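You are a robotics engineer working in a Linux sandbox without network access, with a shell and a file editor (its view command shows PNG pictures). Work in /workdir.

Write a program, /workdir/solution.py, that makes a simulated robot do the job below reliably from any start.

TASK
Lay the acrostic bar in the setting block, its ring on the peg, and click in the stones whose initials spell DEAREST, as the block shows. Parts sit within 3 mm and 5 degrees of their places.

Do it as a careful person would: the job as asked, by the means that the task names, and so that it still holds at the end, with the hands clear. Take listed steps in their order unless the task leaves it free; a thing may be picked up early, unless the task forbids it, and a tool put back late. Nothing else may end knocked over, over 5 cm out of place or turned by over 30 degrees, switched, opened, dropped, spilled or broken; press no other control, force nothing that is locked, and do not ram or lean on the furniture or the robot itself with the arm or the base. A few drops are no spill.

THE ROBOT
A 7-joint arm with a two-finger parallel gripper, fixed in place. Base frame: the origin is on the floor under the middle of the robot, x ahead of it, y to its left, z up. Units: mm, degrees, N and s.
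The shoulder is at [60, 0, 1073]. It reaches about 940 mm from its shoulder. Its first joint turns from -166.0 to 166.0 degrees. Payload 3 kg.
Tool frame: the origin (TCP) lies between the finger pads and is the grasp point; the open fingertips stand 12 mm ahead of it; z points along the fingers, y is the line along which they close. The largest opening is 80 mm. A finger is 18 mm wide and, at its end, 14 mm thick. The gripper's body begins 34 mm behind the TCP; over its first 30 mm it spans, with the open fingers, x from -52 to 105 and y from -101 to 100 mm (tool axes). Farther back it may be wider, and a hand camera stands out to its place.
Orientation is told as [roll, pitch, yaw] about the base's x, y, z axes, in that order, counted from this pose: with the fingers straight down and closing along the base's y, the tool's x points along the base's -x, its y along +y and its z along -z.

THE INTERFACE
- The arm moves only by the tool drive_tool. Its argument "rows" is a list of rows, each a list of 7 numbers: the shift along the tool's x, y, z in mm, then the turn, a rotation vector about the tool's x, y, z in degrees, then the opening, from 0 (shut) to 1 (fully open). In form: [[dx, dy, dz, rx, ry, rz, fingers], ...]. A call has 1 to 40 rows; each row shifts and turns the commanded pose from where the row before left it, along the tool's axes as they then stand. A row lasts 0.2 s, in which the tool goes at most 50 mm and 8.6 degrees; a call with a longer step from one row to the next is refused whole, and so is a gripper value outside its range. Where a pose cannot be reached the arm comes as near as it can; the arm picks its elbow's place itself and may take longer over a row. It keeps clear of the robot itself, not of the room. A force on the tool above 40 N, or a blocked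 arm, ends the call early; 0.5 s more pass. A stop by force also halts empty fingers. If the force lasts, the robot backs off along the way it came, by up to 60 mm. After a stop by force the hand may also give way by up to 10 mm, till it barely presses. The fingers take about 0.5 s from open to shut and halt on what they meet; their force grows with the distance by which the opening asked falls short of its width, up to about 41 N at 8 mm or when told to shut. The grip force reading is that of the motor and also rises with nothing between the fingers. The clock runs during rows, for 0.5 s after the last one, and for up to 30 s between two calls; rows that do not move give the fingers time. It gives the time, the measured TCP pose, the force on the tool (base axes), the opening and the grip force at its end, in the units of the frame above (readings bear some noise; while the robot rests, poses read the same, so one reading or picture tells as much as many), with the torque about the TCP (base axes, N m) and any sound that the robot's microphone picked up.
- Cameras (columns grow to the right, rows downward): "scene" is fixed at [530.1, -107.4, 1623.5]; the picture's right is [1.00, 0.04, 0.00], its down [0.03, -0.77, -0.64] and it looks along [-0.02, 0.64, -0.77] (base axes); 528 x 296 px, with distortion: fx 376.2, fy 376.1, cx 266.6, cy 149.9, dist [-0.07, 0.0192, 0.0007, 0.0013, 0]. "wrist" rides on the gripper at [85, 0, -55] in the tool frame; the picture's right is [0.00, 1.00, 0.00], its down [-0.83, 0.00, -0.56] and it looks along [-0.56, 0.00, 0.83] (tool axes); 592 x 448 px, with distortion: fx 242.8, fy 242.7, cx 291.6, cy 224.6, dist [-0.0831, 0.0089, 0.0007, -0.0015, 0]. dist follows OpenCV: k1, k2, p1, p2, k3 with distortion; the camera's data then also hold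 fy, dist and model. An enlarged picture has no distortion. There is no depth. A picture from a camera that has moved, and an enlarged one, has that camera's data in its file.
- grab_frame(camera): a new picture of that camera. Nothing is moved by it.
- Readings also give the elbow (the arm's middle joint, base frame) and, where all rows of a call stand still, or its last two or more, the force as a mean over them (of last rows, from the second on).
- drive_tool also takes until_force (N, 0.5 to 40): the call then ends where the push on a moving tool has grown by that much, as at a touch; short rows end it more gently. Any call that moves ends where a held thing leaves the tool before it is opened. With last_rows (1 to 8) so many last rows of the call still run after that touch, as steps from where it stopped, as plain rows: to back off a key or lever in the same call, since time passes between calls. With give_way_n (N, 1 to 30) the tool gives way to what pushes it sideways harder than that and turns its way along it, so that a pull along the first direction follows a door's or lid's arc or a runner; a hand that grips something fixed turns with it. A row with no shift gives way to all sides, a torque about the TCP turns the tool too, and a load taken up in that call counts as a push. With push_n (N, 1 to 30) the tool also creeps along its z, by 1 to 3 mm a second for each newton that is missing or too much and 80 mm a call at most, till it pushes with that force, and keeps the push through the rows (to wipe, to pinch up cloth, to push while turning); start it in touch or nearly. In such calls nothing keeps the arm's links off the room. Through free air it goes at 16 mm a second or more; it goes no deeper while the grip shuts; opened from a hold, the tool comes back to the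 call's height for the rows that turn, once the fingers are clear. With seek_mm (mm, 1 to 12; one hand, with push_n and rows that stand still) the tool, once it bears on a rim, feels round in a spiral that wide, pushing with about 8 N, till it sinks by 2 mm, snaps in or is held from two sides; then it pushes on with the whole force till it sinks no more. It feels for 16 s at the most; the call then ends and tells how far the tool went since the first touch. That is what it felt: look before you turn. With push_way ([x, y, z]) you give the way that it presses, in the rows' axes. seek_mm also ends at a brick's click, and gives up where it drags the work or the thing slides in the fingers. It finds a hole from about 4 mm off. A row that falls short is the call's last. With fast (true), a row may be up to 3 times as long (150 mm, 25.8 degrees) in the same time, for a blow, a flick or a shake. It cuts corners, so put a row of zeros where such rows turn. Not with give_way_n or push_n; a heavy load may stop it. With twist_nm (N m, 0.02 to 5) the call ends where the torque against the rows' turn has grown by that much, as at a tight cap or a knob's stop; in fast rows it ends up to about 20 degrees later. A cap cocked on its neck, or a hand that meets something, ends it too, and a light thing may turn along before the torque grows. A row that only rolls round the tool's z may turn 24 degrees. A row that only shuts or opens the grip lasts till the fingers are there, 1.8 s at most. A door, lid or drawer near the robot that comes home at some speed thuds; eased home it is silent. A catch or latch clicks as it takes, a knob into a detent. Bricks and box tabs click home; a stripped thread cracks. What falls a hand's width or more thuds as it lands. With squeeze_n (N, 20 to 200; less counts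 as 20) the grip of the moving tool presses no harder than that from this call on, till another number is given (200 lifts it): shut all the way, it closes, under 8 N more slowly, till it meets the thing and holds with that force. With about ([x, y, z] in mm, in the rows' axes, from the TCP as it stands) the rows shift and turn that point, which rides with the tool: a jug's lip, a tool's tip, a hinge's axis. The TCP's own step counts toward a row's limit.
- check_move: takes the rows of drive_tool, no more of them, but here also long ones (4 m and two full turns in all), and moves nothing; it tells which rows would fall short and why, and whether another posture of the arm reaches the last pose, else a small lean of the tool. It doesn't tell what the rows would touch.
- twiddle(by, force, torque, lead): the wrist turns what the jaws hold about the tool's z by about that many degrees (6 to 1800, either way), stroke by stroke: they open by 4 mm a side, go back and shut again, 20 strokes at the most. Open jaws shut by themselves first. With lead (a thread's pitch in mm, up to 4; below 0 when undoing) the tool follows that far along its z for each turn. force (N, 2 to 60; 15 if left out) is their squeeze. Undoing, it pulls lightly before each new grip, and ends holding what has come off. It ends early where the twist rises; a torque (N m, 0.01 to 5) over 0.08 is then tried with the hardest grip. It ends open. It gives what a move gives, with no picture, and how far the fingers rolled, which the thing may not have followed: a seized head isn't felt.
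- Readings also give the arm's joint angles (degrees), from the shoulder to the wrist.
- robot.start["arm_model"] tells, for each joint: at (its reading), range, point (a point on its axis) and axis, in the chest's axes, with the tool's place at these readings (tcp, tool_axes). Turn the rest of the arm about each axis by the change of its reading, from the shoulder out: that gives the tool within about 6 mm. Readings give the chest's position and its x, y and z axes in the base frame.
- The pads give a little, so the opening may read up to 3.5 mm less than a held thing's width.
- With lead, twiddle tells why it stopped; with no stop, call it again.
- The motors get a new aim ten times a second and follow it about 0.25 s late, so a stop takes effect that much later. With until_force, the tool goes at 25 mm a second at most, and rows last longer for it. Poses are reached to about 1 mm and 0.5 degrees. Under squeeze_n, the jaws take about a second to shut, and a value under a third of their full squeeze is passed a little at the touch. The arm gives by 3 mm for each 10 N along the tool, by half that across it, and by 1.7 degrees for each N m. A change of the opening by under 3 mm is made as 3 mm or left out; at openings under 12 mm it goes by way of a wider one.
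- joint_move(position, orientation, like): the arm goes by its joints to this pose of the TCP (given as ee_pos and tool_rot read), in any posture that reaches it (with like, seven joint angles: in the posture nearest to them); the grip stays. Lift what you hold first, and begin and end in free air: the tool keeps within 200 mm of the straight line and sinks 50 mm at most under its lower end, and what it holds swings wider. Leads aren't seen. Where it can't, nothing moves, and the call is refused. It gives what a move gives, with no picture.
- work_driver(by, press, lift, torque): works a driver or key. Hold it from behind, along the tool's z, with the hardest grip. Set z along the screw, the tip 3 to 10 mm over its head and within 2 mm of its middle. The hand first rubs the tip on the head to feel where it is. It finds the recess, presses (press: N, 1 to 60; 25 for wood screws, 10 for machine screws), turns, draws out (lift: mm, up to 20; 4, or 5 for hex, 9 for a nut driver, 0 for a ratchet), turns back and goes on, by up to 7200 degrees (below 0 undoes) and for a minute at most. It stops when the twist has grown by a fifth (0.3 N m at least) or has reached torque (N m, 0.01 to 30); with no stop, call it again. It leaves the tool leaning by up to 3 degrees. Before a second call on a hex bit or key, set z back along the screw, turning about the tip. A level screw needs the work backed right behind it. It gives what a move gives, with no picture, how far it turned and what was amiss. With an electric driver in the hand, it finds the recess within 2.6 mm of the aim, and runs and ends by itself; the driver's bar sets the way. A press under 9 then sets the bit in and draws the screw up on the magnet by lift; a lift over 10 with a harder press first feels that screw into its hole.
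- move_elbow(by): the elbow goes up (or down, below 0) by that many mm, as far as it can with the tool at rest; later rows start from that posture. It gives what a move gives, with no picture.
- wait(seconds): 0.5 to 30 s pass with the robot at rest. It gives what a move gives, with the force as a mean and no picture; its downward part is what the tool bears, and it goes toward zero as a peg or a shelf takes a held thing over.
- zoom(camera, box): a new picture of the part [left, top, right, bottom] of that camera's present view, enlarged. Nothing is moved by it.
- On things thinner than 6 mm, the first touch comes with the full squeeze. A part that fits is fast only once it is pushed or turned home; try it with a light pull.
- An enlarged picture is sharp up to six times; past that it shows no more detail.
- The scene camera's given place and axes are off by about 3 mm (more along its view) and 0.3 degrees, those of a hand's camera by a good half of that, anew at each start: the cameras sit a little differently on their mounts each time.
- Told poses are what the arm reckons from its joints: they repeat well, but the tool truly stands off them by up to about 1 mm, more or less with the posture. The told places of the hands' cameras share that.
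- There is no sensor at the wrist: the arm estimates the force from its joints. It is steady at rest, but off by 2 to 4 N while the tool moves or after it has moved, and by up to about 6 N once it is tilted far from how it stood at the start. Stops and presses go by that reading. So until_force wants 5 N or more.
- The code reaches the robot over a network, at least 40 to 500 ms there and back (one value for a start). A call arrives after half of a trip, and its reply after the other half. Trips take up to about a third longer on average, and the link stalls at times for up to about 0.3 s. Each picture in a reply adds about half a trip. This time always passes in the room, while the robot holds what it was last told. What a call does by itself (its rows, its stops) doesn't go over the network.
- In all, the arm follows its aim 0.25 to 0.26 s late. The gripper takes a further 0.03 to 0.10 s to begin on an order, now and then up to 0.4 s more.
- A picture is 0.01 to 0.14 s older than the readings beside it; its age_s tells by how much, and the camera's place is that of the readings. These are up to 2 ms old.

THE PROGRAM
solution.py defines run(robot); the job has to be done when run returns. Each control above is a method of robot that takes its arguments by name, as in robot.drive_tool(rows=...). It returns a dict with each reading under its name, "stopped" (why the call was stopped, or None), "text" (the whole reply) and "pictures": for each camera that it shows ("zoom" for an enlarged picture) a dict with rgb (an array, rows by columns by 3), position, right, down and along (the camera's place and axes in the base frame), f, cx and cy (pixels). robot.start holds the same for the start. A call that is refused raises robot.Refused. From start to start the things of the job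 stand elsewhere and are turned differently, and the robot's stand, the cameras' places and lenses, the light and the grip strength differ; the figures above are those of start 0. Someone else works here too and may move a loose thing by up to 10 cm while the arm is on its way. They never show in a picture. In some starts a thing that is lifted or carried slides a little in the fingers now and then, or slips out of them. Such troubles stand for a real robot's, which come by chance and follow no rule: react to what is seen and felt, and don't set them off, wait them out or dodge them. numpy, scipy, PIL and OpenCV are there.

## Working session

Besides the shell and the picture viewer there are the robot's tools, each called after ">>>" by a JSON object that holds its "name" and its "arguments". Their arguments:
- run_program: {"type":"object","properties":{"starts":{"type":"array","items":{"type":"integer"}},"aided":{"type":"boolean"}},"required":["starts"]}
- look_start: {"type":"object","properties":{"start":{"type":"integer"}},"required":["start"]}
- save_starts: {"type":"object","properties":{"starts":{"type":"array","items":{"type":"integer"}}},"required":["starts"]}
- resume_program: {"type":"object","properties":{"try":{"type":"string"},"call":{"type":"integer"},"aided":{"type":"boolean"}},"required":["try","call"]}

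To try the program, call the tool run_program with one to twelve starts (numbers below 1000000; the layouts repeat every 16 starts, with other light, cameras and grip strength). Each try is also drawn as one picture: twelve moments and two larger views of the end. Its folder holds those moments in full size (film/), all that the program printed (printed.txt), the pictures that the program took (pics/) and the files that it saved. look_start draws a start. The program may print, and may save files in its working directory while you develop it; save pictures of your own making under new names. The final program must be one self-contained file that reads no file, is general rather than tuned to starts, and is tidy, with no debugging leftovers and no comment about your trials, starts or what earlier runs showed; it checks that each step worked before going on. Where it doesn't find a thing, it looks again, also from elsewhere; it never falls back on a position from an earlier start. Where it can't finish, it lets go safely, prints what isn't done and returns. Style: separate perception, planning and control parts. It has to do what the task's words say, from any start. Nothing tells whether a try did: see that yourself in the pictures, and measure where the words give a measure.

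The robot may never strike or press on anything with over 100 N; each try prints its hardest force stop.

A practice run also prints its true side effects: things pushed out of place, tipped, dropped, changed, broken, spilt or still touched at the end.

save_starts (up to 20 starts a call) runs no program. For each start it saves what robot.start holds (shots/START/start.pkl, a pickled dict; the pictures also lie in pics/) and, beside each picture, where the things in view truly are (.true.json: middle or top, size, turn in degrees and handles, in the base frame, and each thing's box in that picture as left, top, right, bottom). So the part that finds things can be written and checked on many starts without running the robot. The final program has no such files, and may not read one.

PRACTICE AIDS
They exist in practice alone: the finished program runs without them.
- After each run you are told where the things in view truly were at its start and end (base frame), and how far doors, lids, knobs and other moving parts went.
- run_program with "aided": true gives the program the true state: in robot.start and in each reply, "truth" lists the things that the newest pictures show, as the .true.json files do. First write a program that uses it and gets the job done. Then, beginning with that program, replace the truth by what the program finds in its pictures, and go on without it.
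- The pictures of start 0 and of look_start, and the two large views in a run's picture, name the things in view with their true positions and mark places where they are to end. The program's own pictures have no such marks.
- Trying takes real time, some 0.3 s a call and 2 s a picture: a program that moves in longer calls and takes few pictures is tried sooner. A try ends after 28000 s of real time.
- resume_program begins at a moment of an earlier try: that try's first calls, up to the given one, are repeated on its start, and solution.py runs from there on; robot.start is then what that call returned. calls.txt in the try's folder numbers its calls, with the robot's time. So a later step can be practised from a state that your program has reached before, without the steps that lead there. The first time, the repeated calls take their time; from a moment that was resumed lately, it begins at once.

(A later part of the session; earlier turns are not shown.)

>>> {"name": "run_program", "arguments": {"starts": [179,183,189,184,191,181], "aided": true}}

```text
start 179: the program ran to its end; ended at 486 s after 261 calls; force stops 1, the hardest at 40 N; side effects: none; picture: runs/011_start179/film.png
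truly, at the start (base frame, mm): acrostic bar middle [631.0, 476.0, 774.0], turned -44.0 degrees; sapphire stone middle [451.0, 632.0, 769.0], turned 165.0 degrees; emerald stone middle [533.0, 634.0, 769.0], turned 24.0 degrees; ruby stone middle [543.0, 431.0, 769.0], turned -69.0 degrees; topaz stone middle [522.0, 582.0, 769.0], turned 177.0 degrees; diamond stone middle [419.0, 577.0, 769.0], turned -50.0 degrees; emerald stone middle [730.0, 402.0, 769.0], turned -170.0 degrees; amethyst stone middle [819.0, 329.0, 769.0], turned -169.0 degrees; coral stone middle [643.0, 400.0, 774.0], turned -45.0 degrees; stone stand middle [589.0, 448.0, 765.0], turned -45.0 degrees
truly, at the end (base frame, mm): acrostic bar middle [695.0, 560.0, 781.0], turned -45.0 degrees; sapphire stone middle [734.0, 521.0, 788.0], turned 156.0 degrees; emerald stone middle [718.0, 537.0, 788.0], turned 34.0 degrees; ruby stone middle [702.0, 553.0, 788.0], turned -89.0 degrees; topaz stone middle [751.0, 505.0, 788.0], turned -177.0 degrees; diamond stone middle [653.0, 602.0, 788.0], turned -40.0 degrees; emerald stone middle [669.0, 586.0, 788.0], turned -159.0 degrees; amethyst stone middle [685.0, 569.0, 788.0], turned -158.0 degrees; coral stone middle [643.0, 400.0, 774.0], turned -45.0 degrees; stone stand middle [589.0, 448.0, 765.0], turned -45.0 degrees
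truly, parts that move: punch drawer slides from 0 (shut) to 135 (open) mm: 0 at the start, 0 to 0 on the way, 0 at the end; punch lever turns from -18 (shut) to 8 (open) degrees: -18 at the start, -18 to -18 on the way, -18 at the end; punch ram slides from -18 (shut) to 8 (open) mm: -17.6 at the start, -17.6 to -17.6 on the way, -17.6 at the end
Setback: stopped on the way: stopped in row 4: the held thing left the tool; the commanded pose is now the measured one.
Setback: stopped on the way: stopped in row 10: the held thing left the tool; the commanded pose is now the measured one.
The bar is laid and spells DEAREST.

start 183: the program ran to its end; ended at 1050 s after 579 calls; force stops 3, the hardest at 40 N; side effects: none; picture: runs/011_start183/film.png
truly, at the start (base frame, mm): acrostic bar middle [570.0, 573.0, 774.0], turned -47.0 degrees; sapphire stone middle [391.0, 733.0, 769.0], turned 19.0 degrees; emerald stone middle [696.0, 450.0, 769.0], turned -50.0 degrees; ruby stone middle [828.0, 441.0, 769.0], turned -159.0 degrees; topaz stone middle [721.0, 370.0, 769.0], turned 21.0 degrees; diamond stone middle [425.0, 553.0, 769.0], turned 58.0 degrees; emerald stone middle [721.0, 516.0, 769.0], turned -60.0 degrees; amethyst stone middle [520.0, 751.0, 769.0], turned -47.0 degrees
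truly, at the end (base frame, mm): acrostic bar middle [625.0, 631.0, 781.0], turned -45.0 degrees; sapphire stone middle [664.0, 592.0, 788.0], turned 4.0 degrees; emerald stone middle [647.0, 608.0, 788.0], turned -132.0 degrees; ruby stone middle [631.0, 624.0, 788.0], turned 166.0 degrees; topaz stone middle [680.0, 575.0, 788.0], turned 162.0 degrees; diamond stone middle [582.0, 673.0, 788.0], turned 49.0 degrees; emerald stone middle [721.0, 516.0, 769.0], turned -60.0 degrees; amethyst stone middle [615.0, 640.0, 788.0], turned -78.0 degrees
truly, parts that move: punch drawer slides from 0 (shut) to 135 (open) mm: 0 at the start, 0 to 0 on the way, 0 at the end; punch lever turns from -18 (shut) to 8 (open) degrees: -18 at the start, -18 to -18 on the way, -18 at the end; punch ram slides from -18 (shut) to 8 (open) mm: -17.6 at the start, -17.6 to -17.6 on the way, -17.6 at the end
Setback: the stone is not where it was.
Setback: the fingers did not get the stone.
Not done: the emerald in socket 2 has not clicked in.

start 189: the program ran to its end; ended at 285 s after 195 calls; force stops 1, the hardest at 40 N; side effects: none; picture: runs/011_start189/film.png
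truly, at the start (base frame, mm): acrostic bar middle [418.0, 587.0, 774.0], turned -44.0 degrees; sapphire stone middle [354.0, 490.0, 769.0], turned 77.0 degrees; emerald stone middle [610.0, 398.0, 769.0], turned -44.0 degrees; ruby stone middle [423.0, 420.0, 769.0], turned -70.0 degrees; topaz stone middle [337.0, 711.0, 769.0], turned 107.0 degrees; diamond stone middle [262.0, 651.0, 769.0], turned 65.0 degrees; emerald stone middle [678.0, 429.0, 769.0], turned 78.0 degrees; amethyst stone middle [612.0, 458.0, 769.0], turned -147.0 degrees; coral stone middle [467.0, 436.0, 774.0], turned -45.0 degrees; stone stand middle [412.0, 483.0, 765.0], turned -45.0 degrees
truly, at the end (base frame, mm): acrostic bar middle [519.0, 594.0, 781.0], turned -45.0 degrees; sapphire stone middle [558.0, 556.0, 788.0], turned 7.0 degrees; emerald stone middle [542.0, 572.0, 788.0], turned -54.0 degrees; ruby stone middle [525.0, 588.0, 788.0], turned -136.0 degrees; topaz stone middle [574.0, 539.0, 788.0], turned 68.0 degrees; diamond stone middle [476.0, 636.0, 788.0], turned 40.0 degrees; emerald stone middle [493.0, 620.0, 788.0], turned 76.0 degrees; amethyst stone middle [509.0, 604.0, 788.0], turned -156.0 degrees; coral stone middle [467.0, 436.0, 774.0], turned -45.0 degrees; stone stand middle [412.0, 483.0, 765.0], turned -45.0 degrees
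truly, parts that move: punch drawer slides from 0 (shut) to 135 (open) mm: 0 at the start, 0 to 0 on the way, 0 at the end
The bar is laid and spells DEAREST.

start 184: the program ran to its end; ended at 294 s after 193 calls; force stops 0; side effects: none; picture: runs/011_start184/film.png
truly, at the start (base frame, mm): acrostic bar middle [496.0, 579.0, 774.0], turned -46.0 degrees; sapphire stone middle [280.0, 711.0, 769.0], turned 139.0 degrees; emerald stone middle [267.0, 663.0, 769.0], turned -43.0 degrees; ruby stone middle [680.0, 449.0, 769.0], turned 96.0 degrees; topaz stone middle [609.0, 448.0, 769.0], turned -175.0 degrees; diamond stone middle [400.0, 739.0, 769.0], turned 127.0 degrees; emerald stone middle [424.0, 469.0, 769.0], turned -5.0 degrees; amethyst stone middle [340.0, 715.0, 769.0], turned -166.0 degrees; jet stone middle [375.0, 598.0, 774.0], turned -45.0 degrees; stone stand middle [447.0, 518.0, 765.0], turned -45.0 degrees; coral stone middle [502.0, 471.0, 774.0], turned -45.0 degrees
truly, at the end (base frame, mm): acrostic bar middle [554.0, 630.0, 781.0], turned -45.0 degrees; sapphire stone middle [593.0, 591.0, 788.0], turned 114.0 degrees; emerald stone middle [528.0, 656.0, 788.0], turned -72.0 degrees; ruby stone middle [560.0, 623.0, 788.0], turned 106.0 degrees; topaz stone middle [609.0, 575.0, 788.0], turned -170.0 degrees; diamond stone middle [511.0, 672.0, 788.0], turned 103.0 degrees; emerald stone middle [577.0, 607.0, 788.0], turned -6.0 degrees; amethyst stone middle [544.0, 640.0, 788.0], turned 174.0 degrees; jet stone middle [375.0, 598.0, 774.0], turned -45.0 degrees; stone stand middle [447.0, 518.0, 765.0], turned -45.0 degrees; coral stone middle [502.0, 471.0, 774.0], turned -45.0 degrees
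truly, parts that move: punch drawer slides from 0 (shut) to 135 (open) mm: 0 at the start, 0 to 0 on the way, 0 at the end; punch lever turns from -18 (shut) to 8 (open) degrees: -18 at the start, -18 to -18 on the way, -18 at the end; punch ram slides from -18 (shut) to 8 (open) mm: -17.6 at the start, -17.6 to -17.6 on the way, -17.6 at the end
The bar is laid and spells DEAREST.

start 191: the program ran to its end; ended at 317 s after 225 calls; force stops 0; side effects: none; picture: runs/011_start191/film.png
truly, at the start (base frame, mm): acrostic bar middle [497.0, 503.0, 774.0], turned -47.0 degrees; sapphire stone middle [562.0, 390.0, 768.0], turned -89.0 degrees; emerald stone middle [343.0, 637.0, 769.0], turned 171.0 degrees; ruby stone middle [367.0, 593.0, 769.0], turned -50.0 degrees; topaz stone middle [636.0, 401.0, 769.0], turned 66.0 degrees; diamond stone middle [286.0, 694.0, 769.0], turned -39.0 degrees; emerald stone middle [598.0, 313.0, 769.0], turned 159.0 degrees; amethyst stone middle [474.0, 352.0, 769.0], turned 45.0 degrees; coral stone middle [502.0, 400.0, 774.0], turned -45.0 degrees; stone stand middle [447.0, 448.0, 765.0], turned -45.0 degrees; jet stone middle [375.0, 528.0, 774.0], turned -45.0 degrees; bar rest middle [503.0, 496.0, 765.0], turned -47.0 degrees
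truly, at the end (base frame, mm): acrostic bar middle [554.0, 559.0, 781.0], turned -45.0 degrees; sapphire stone middle [594.0, 520.0, 788.0], turned -60.0 degrees; emerald stone middle [577.0, 536.0, 788.0], turned 133.0 degrees; ruby stone middle [561.0, 552.0, 788.0], turned -101.0 degrees; topaz stone middle [610.0, 503.0, 788.0], turned 67.0 degrees; diamond stone middle [512.0, 601.0, 788.0], turned -66.0 degrees; emerald stone middle [528.0, 585.0, 788.0], turned 159.0 degrees; amethyst stone middle [545.0, 568.0, 788.0], turned 4.0 degrees; coral stone middle [502.0, 400.0, 774.0], turned -45.0 degrees; stone stand middle [447.0, 448.0, 765.0], turned -45.0 degrees; jet stone middle [375.0, 528.0, 774.0], turned -45.0 degrees; bar rest middle [503.0, 496.0, 765.0], turned -47.0 degrees
truly, parts that move: punch drawer slides from 0 (shut) to 135 (open) mm: 0 at the start, 0 to 0 on the way, 0 at the end; punch lever turns from -18 (shut) to 8 (open) degrees: -18 at the start, -18 to -18 on the way, -18 at the end; punch ram slides from -18 (shut) to 8 (open) mm: -17.6 at the start, -17.6 to -17.6 on the way, -17.6 at the end
The bar is laid and spells DEAREST.

start 181: the program ran to its end; ended at 495 s after 299 calls; force stops 0; side effects: none; picture: runs/011_start181/film.png
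truly, at the start (base frame, mm): acrostic bar middle [540.0, 388.0, 774.0], turned -44.0 degrees; sapphire stone middle [453.0, 496.0, 769.0], turned -42.0 degrees; emerald stone middle [711.0, 324.0, 769.0], turned -110.0 degrees; ruby stone middle [728.0, 250.0, 769.0], turned 146.0 degrees; topaz stone middle [389.0, 561.0, 769.0], turned 6.0 degrees; diamond stone middle [303.0, 544.0, 769.0], turned -79.0 degrees; emerald stone middle [683.0, 169.0, 769.0], turned -6.0 degrees; amethyst stone middle [614.0, 273.0, 769.0], turned 37.0 degrees; coral stone middle [537.0, 294.0, 774.0], turned -45.0 degrees; stone stand middle [483.0, 342.0, 765.0], turned -45.0 degrees; bar rest middle [547.0, 381.0, 765.0], turned -44.0 degrees
truly, at the end (base frame, mm): acrostic bar middle [590.0, 453.0, 781.0], turned -45.0 degrees; sapphire stone middle [629.0, 414.0, 788.0], turned -67.0 degrees; emerald stone middle [612.0, 430.0, 788.0], turned -110.0 degrees; ruby stone middle [596.0, 447.0, 788.0], turned -136.0 degrees; topaz stone middle [645.0, 398.0, 788.0], turned -28.0 degrees; diamond stone middle [547.0, 495.0, 788.0], turned -102.0 degrees; emerald stone middle [563.0, 479.0, 788.0], turned 4.0 degrees; amethyst stone middle [580.0, 463.0, 788.0], turned -85.0 degrees; coral stone middle [537.0, 294.0, 774.0], turned -45.0 degrees; stone stand middle [483.0, 342.0, 765.0], turned -45.0 degrees; bar rest middle [547.0, 381.0, 765.0], turned -44.0 degrees
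truly, parts that move: punch drawer slides from 0 (shut) to 135 (open) mm: 0 at the start, 0 to 0 on the way, 0 at the end
Setback: stopped on the way: stopped in row 13: the held thing left the tool; the commanded pose is now the measured one.
Setback: stopped on the way: stopped in row 8: the held thing left the tool; the commanded pose is now the measured one.
Setback: stopped on the way: stopped in row 6: the held thing left the tool; the commanded pose is now the measured one.
The bar is laid and spells DEAREST.
```

```bash
cd /workdir; grep -v '^ #' runs/011_start183/out.txt | cut -c1-170 | head -90
```

```text
calib 7 [1.25, -1.64, -0.52] [606.21, 604.67, 779.31] -45.12 0.16
survey [(None, [-110.0, -113.0]), ('sapphire', [-243.0, -63.0]), ('amethyst', [-164.0, 42.0]), (None, [-91.0, -166.0]), ('coral', [72.0, -107.0]), ('emerald', [173.0, -46
study bar [569.48, 573.24, 774.59] -47.24 0.37 0.77 ('acros', [570.0, 573.0, 774.0], 0, -47.0)
bar hover [569.79, 573.3, 774.71] -47.35 0.37 0.7 30.0 [-15.0, 0.0, 7.4]
bar held [-14.07, -0.31, 7.2] [-14.25, 0.31, 6.63] [-0.15, -0.09, 0.22] 0.67
bar held [-13.89, -0.24, 6.34] [-14.07, -0.31, 7.2] [0.0, 0.03, 0.05] 0.67
bar release [-44.92, 0.27, 15.99] 708.5 -0.85 [0.0, -1.08, -0.85]
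bed view 0.61 [-0.15, 0.1, -0.07]
check bar [[-0.03, -0.84, 0.29], [-0.03, 0.31, -0.72]] 0.56 0.81 ('acros', [625.0, 630.0, 781.0], 0, -45.0)
=== slot 0
measure [448.12, 601.87, 770.45] 3.07 -62.06 0.56 jet ('jet s', [450.0, 601.0, 774.0], 0, -44.0)
measure [425.4, 553.15, 769.19] 179.59 25.15 0.62 None ('diamo', [425.0, 553.0, 769.0], 180, 58.0)
measure [721.17, 370.38, 770.16] 0.02 26.05 0.72 topaz ('topaz', [721.0, 370.0, 769.0], 0, 21.0)
grasp [220.0, 35.0, 0.0] 503.57 -13.0 False 23.0
measure [425.08, 552.98, 769.29] 179.59 -151.27 0.7 None ('diamo', [425.0, 553.0, 769.0], 180, 58.0)
place [504.72, 556.16, 777.7] [186.63, -13.0, 0.0]
measure [494.08, 555.27, 769.9] 141.49 -158.95 0.61 None ('diamo', [498.0, 556.0, 778.0], 132, 26.0)
grasp [21.05, -15.0, 0.0] 580.51 36.49 False 23.0
measure [508.68, 560.19, 769.94] 136.12 -179.8 0.38 jet ('diamo', [498.0, 556.0, 778.0], 132, 26.0)
grasp [0.2, -10.0, 0.0] 613.71 36.12 False 23.0
measure [508.78, 554.95, 769.35] 43.85 11.19 0.43 topaz ('diamo', [498.0, 556.0, 778.0], 132, 26.0)
grasp [191.19, 10.0, 0.0] 608.88 10 False 23.0
measure [498.81, 557.26, 769.56] 176.98 130.3 0.31 None ('diamo', [498.0, 556.0, 778.0], 132, 26.0)
SETBACK the stone is not where it was
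measure [495.38, 562.75, 769.88] 133.49 -166.23 0.44 None ('diamo', [498.0, 556.0, 778.0], 132, 26.0)
measure [496.53, 555.19, 769.85] 132.97 -163.34 0.43 None ('diamo', [498.0, 556.0, 778.0], 132, 26.0)
grasp [193.77, 35.0, 0.0] 562.5 -8.49 False 23.0
measure [496.18, 555.33, 769.86] 132.02 -164.6 0.53 None ('diamo', [498.0, 556.0, 778.0], 132, 26.0)
grasp [195.4, 30.0, 0.0] 561.78 -12.02 False 23.0
measure [495.43, 555.52, 769.86] 133.76 -161.95 0.53 None ('diamo', [498.0, 556.0, 778.0], 132, 26.0)
SETBACK the fingers did not get the stone
measure [497.81, 555.39, 769.88] 132.98 -165.24 0.37 None ('diamo', [498.0, 556.0, 778.0], 132, 26.0)
measure [505.56, 559.9, 769.94] 135.11 -175.14 0.37 diamond ('diamo', [498.0, 556.0, 778.0], 132, 26.0)
measure [577.14, 475.82, 770.4] 0.99 -109.36 0.46 coral ('coral', [579.0, 476.0, 774.0], 0, -44.0)
measure [577.96, 480.01, 770.55] 3.89 -60.44 0.51 coral ('coral', [579.0, 476.0, 774.0], 0, -44.0)
measure [695.84, 450.21, 770.19] 0.07 12.05 0.74 emerald ('emera', [696.0, 450.0, 769.0], 0, -50.0)
measure [721.63, 516.39, 770.24] 0.26 50.45 0.75 emerald ('emera', [721.0, 516.0, 769.0], 0, -60.0)
measure [828.21, 441.6, 770.2] 0.24 5.46 0.77 ruby ('ruby ', [828.0, 441.0, 769.0], 0, -159.0)
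measure [520.53, 750.94, 770.23] 0.4 45.84 0.72 amethyst ('ameth', [520.0, 751.0, 769.0], 0, -47.0)
measure [391.67, 733.46, 770.26] 1.4 -152.99 0.7005384 sapphire ('sapph', [391.0, 733.0, 769.0], 0, 19.0)
survey [('sapphire', [-242.0, -62.0]), ('amethyst', [-163.0, 43.0]), (None, [-40.0, -115.0]), (None, [-108.0, -111.0]), ('emerald', [173.0, -45.0]), (None, [72.0, -108.0]
measure [735.44, 384.14, 769.48] 123.83 -135.11 0.122289464 diamond ('topaz', [671.0, 352.0, 768.0], 90, -63.0)
measure [710.59, 357.69, 769.48] 177.83 97.1 0.029496638 None ('topaz', [671.0, 352.0, 768.0], 90, -63.0)
measure [671.16, 351.84, 768.96] 90.22 -153.45 0.67 topaz ('topaz', [671.0, 352.0, 768.0], 90, -63.0)
measure [578.85, 476.71, 775.29] 0.89 -76.67 0.72 coral ('coral', [579.0, 476.0, 774.0], 0, -44.0)
measure [498.13, 556.25, 779.73] 131.91 -169.24 0.63 None ('diamo', [498.0, 556.0, 778.0], 132, 26.0)
measure [450.16, 602.19, 775.4] 1.06 -62.02 0.71 jet ('jet s', [450.0, 602.0, 774.0], 0, -44.0)
grasp [190.76, 30.0, 0.0] 565.23 -11.91 False 23.0
measure [498.42, 556.82, 779.51] 131.44 -170.07 0.67 None ('diamo', [498.0, 556.0, 778.0], 132, 26.0)
place [728.68, 381.58, 776.8] [130.06, -11.91, 0.0]
measure [725.9, 385.74, 768.81] 90.2 129.51 0.68 None ('diamo', [726.0, 385.0, 767.0], 90, 40.0)
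measure [726.08, 385.89, 768.9] 90.47 129.69 0.6 diamond ('diamo', [726.0, 385.0, 767.0], 90, 40.0)
grasp [-50.31, -10.0, 0.0] 682.57 34.47 False 23.0
measure [725.25, 386.34, 768.72] 89.21 129.62 0.71 diamond ('diamo', [726.0, 385.0, 767.0], 90, 40.0)
place [680.78, 400.02, 778.4] [167.66, 34.47, 0.0]
measure [683.88, 398.65, 769.36] 40.24 -13.12 0.71 diamond ('diamo', [683.0, 399.0, 768.0], 41, -27.0)
grasp [166.88, -10.24, 0.0] 688.49 30 True 23.0
measure [684.57, 398.86, 769.11] 41.52 -11.76 0.61 diamond ('diamo', [683.0, 399.0, 768.0], 41, -27.0)
held [-4.38, -0.0, 11.14] [-4.64, 0.0, 11.05] 0.82 0.69
bar local [0.21, 0.33, -0.03] 0.37 [240.2, 30.0, 0.0] 684.57
entered [0.42, 0.4, 1.58]
set? [0.27, -0.43, 0.18] 0.15 0.66 ('diamo', [583.0, 671.0, 788.0], 0, 49.0)
=== slot 1
measure [721.31, 515.77, 770.27] 0.72 -86.12 0.69 emerald ('emera', [721.0, 516.0, 769.0], 0, -60.0)
measure [695.94, 450.5, 770.3] 0.47 -78.76 0.73 emerald ('emera', [696.0, 450.0, 769.0], 0, -50.0)
grasp [160.0, 10.0, 0.0] 679.67 10 False 23.0
measure [695.86, 450.37, 770.21] 0.2 5.09 0.79 emerald ('emera', [696.0, 450.0, 769.0], 0, -50.0)
place [712.9, 399.07, 779.52] [166.51, 10.0, 0.0]
measure [712.09, 399.63, 770.19] 0.44 -76.87 0.69 emerald ('emera', [712.0, 399.0, 769.0], 0, -43.0)
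grasp [150.0, 10.0, 0.0] 668.19 10 False 23.0
measure [712.17, 399.82, 770.29] 0.21 -36.25 0.78 emerald ('emera', [712.0, 399.0, 769.0], 0, -43.0)
place [712.9, 399.07, 779.51] [166.51, 10.0, 0.0]
measure [710.97, 400.31, 770.27] 0.39 -101.08 0.69 emerald ('emera', [711.0, 400.0, 769.0], 0, -27.0)
grasp [150.0, 10.0, 0.0] 667.63 10 False 23.0
measure [711.08, 400.11, 770.3] 0.27 -3.86 0.76 emerald ('emera', [711.0, 400.0, 769.0], 0, -27.0)
place [712.9, 399.07, 779.51] [166.51, 10.0, 0.0]
measure [712.44, 399.31, 770.21] 0.37 -79.39 0.68 emerald ('emera', [712.0, 399.0, 769.0], 0, -10.0)
grasp [150.0, 10.0, 0.0] 668.3 10 False 23.0
measure [712.97, 399.38, 770.17] 0.27 -35.25 0.77 emerald ('emera', [712.0, 399.0, 769.0], 0, -10.0)
place [712.9, 399.07, 779.51] [166.51, 10.0, 0.0]
measure [711.52, 399.52, 770.21] 0.46 -74.9 0.69 emerald ('emera', [711.0, 399.0, 769.0], 0, 6.0)
grasp [150.0, 10.0, 0.0] 667.65 10 False 23.0
measure [711.17, 399.44, 770.26] 0.26 -20.3 0.74 emerald ('emera', [711.0, 399.0, 769.0], 0, 6.0)
place [712.9, 399.07, 779.51] [166.51, 10.0, 0.0]
measure [712.12, 398.74, 770.22] 0.57 -71.29 0.7 emerald ('emera', [712.0, 399.0, 769.0], 0, 22.0)
grasp [150.0, 10.0, 0.0] 667.72 10 False 23.0
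measure [712.62, 398.86, 770.25] 0.29 -24.87 0.76 emerald ('emera', [712.0, 399.0, 769.0], 0, 22.0)
place [712.9, 399.07, 779.52] [166.51, 10.0, 0.0]
measure [710.66, 400.23, 770.23] 0.43 -98.94 0.68 emerald ('emera', [710.0, 400.0, 769.0], 0, 39.0)
grasp [150.0, 10.0, 0.0] 667.33 10 False 23.0
```

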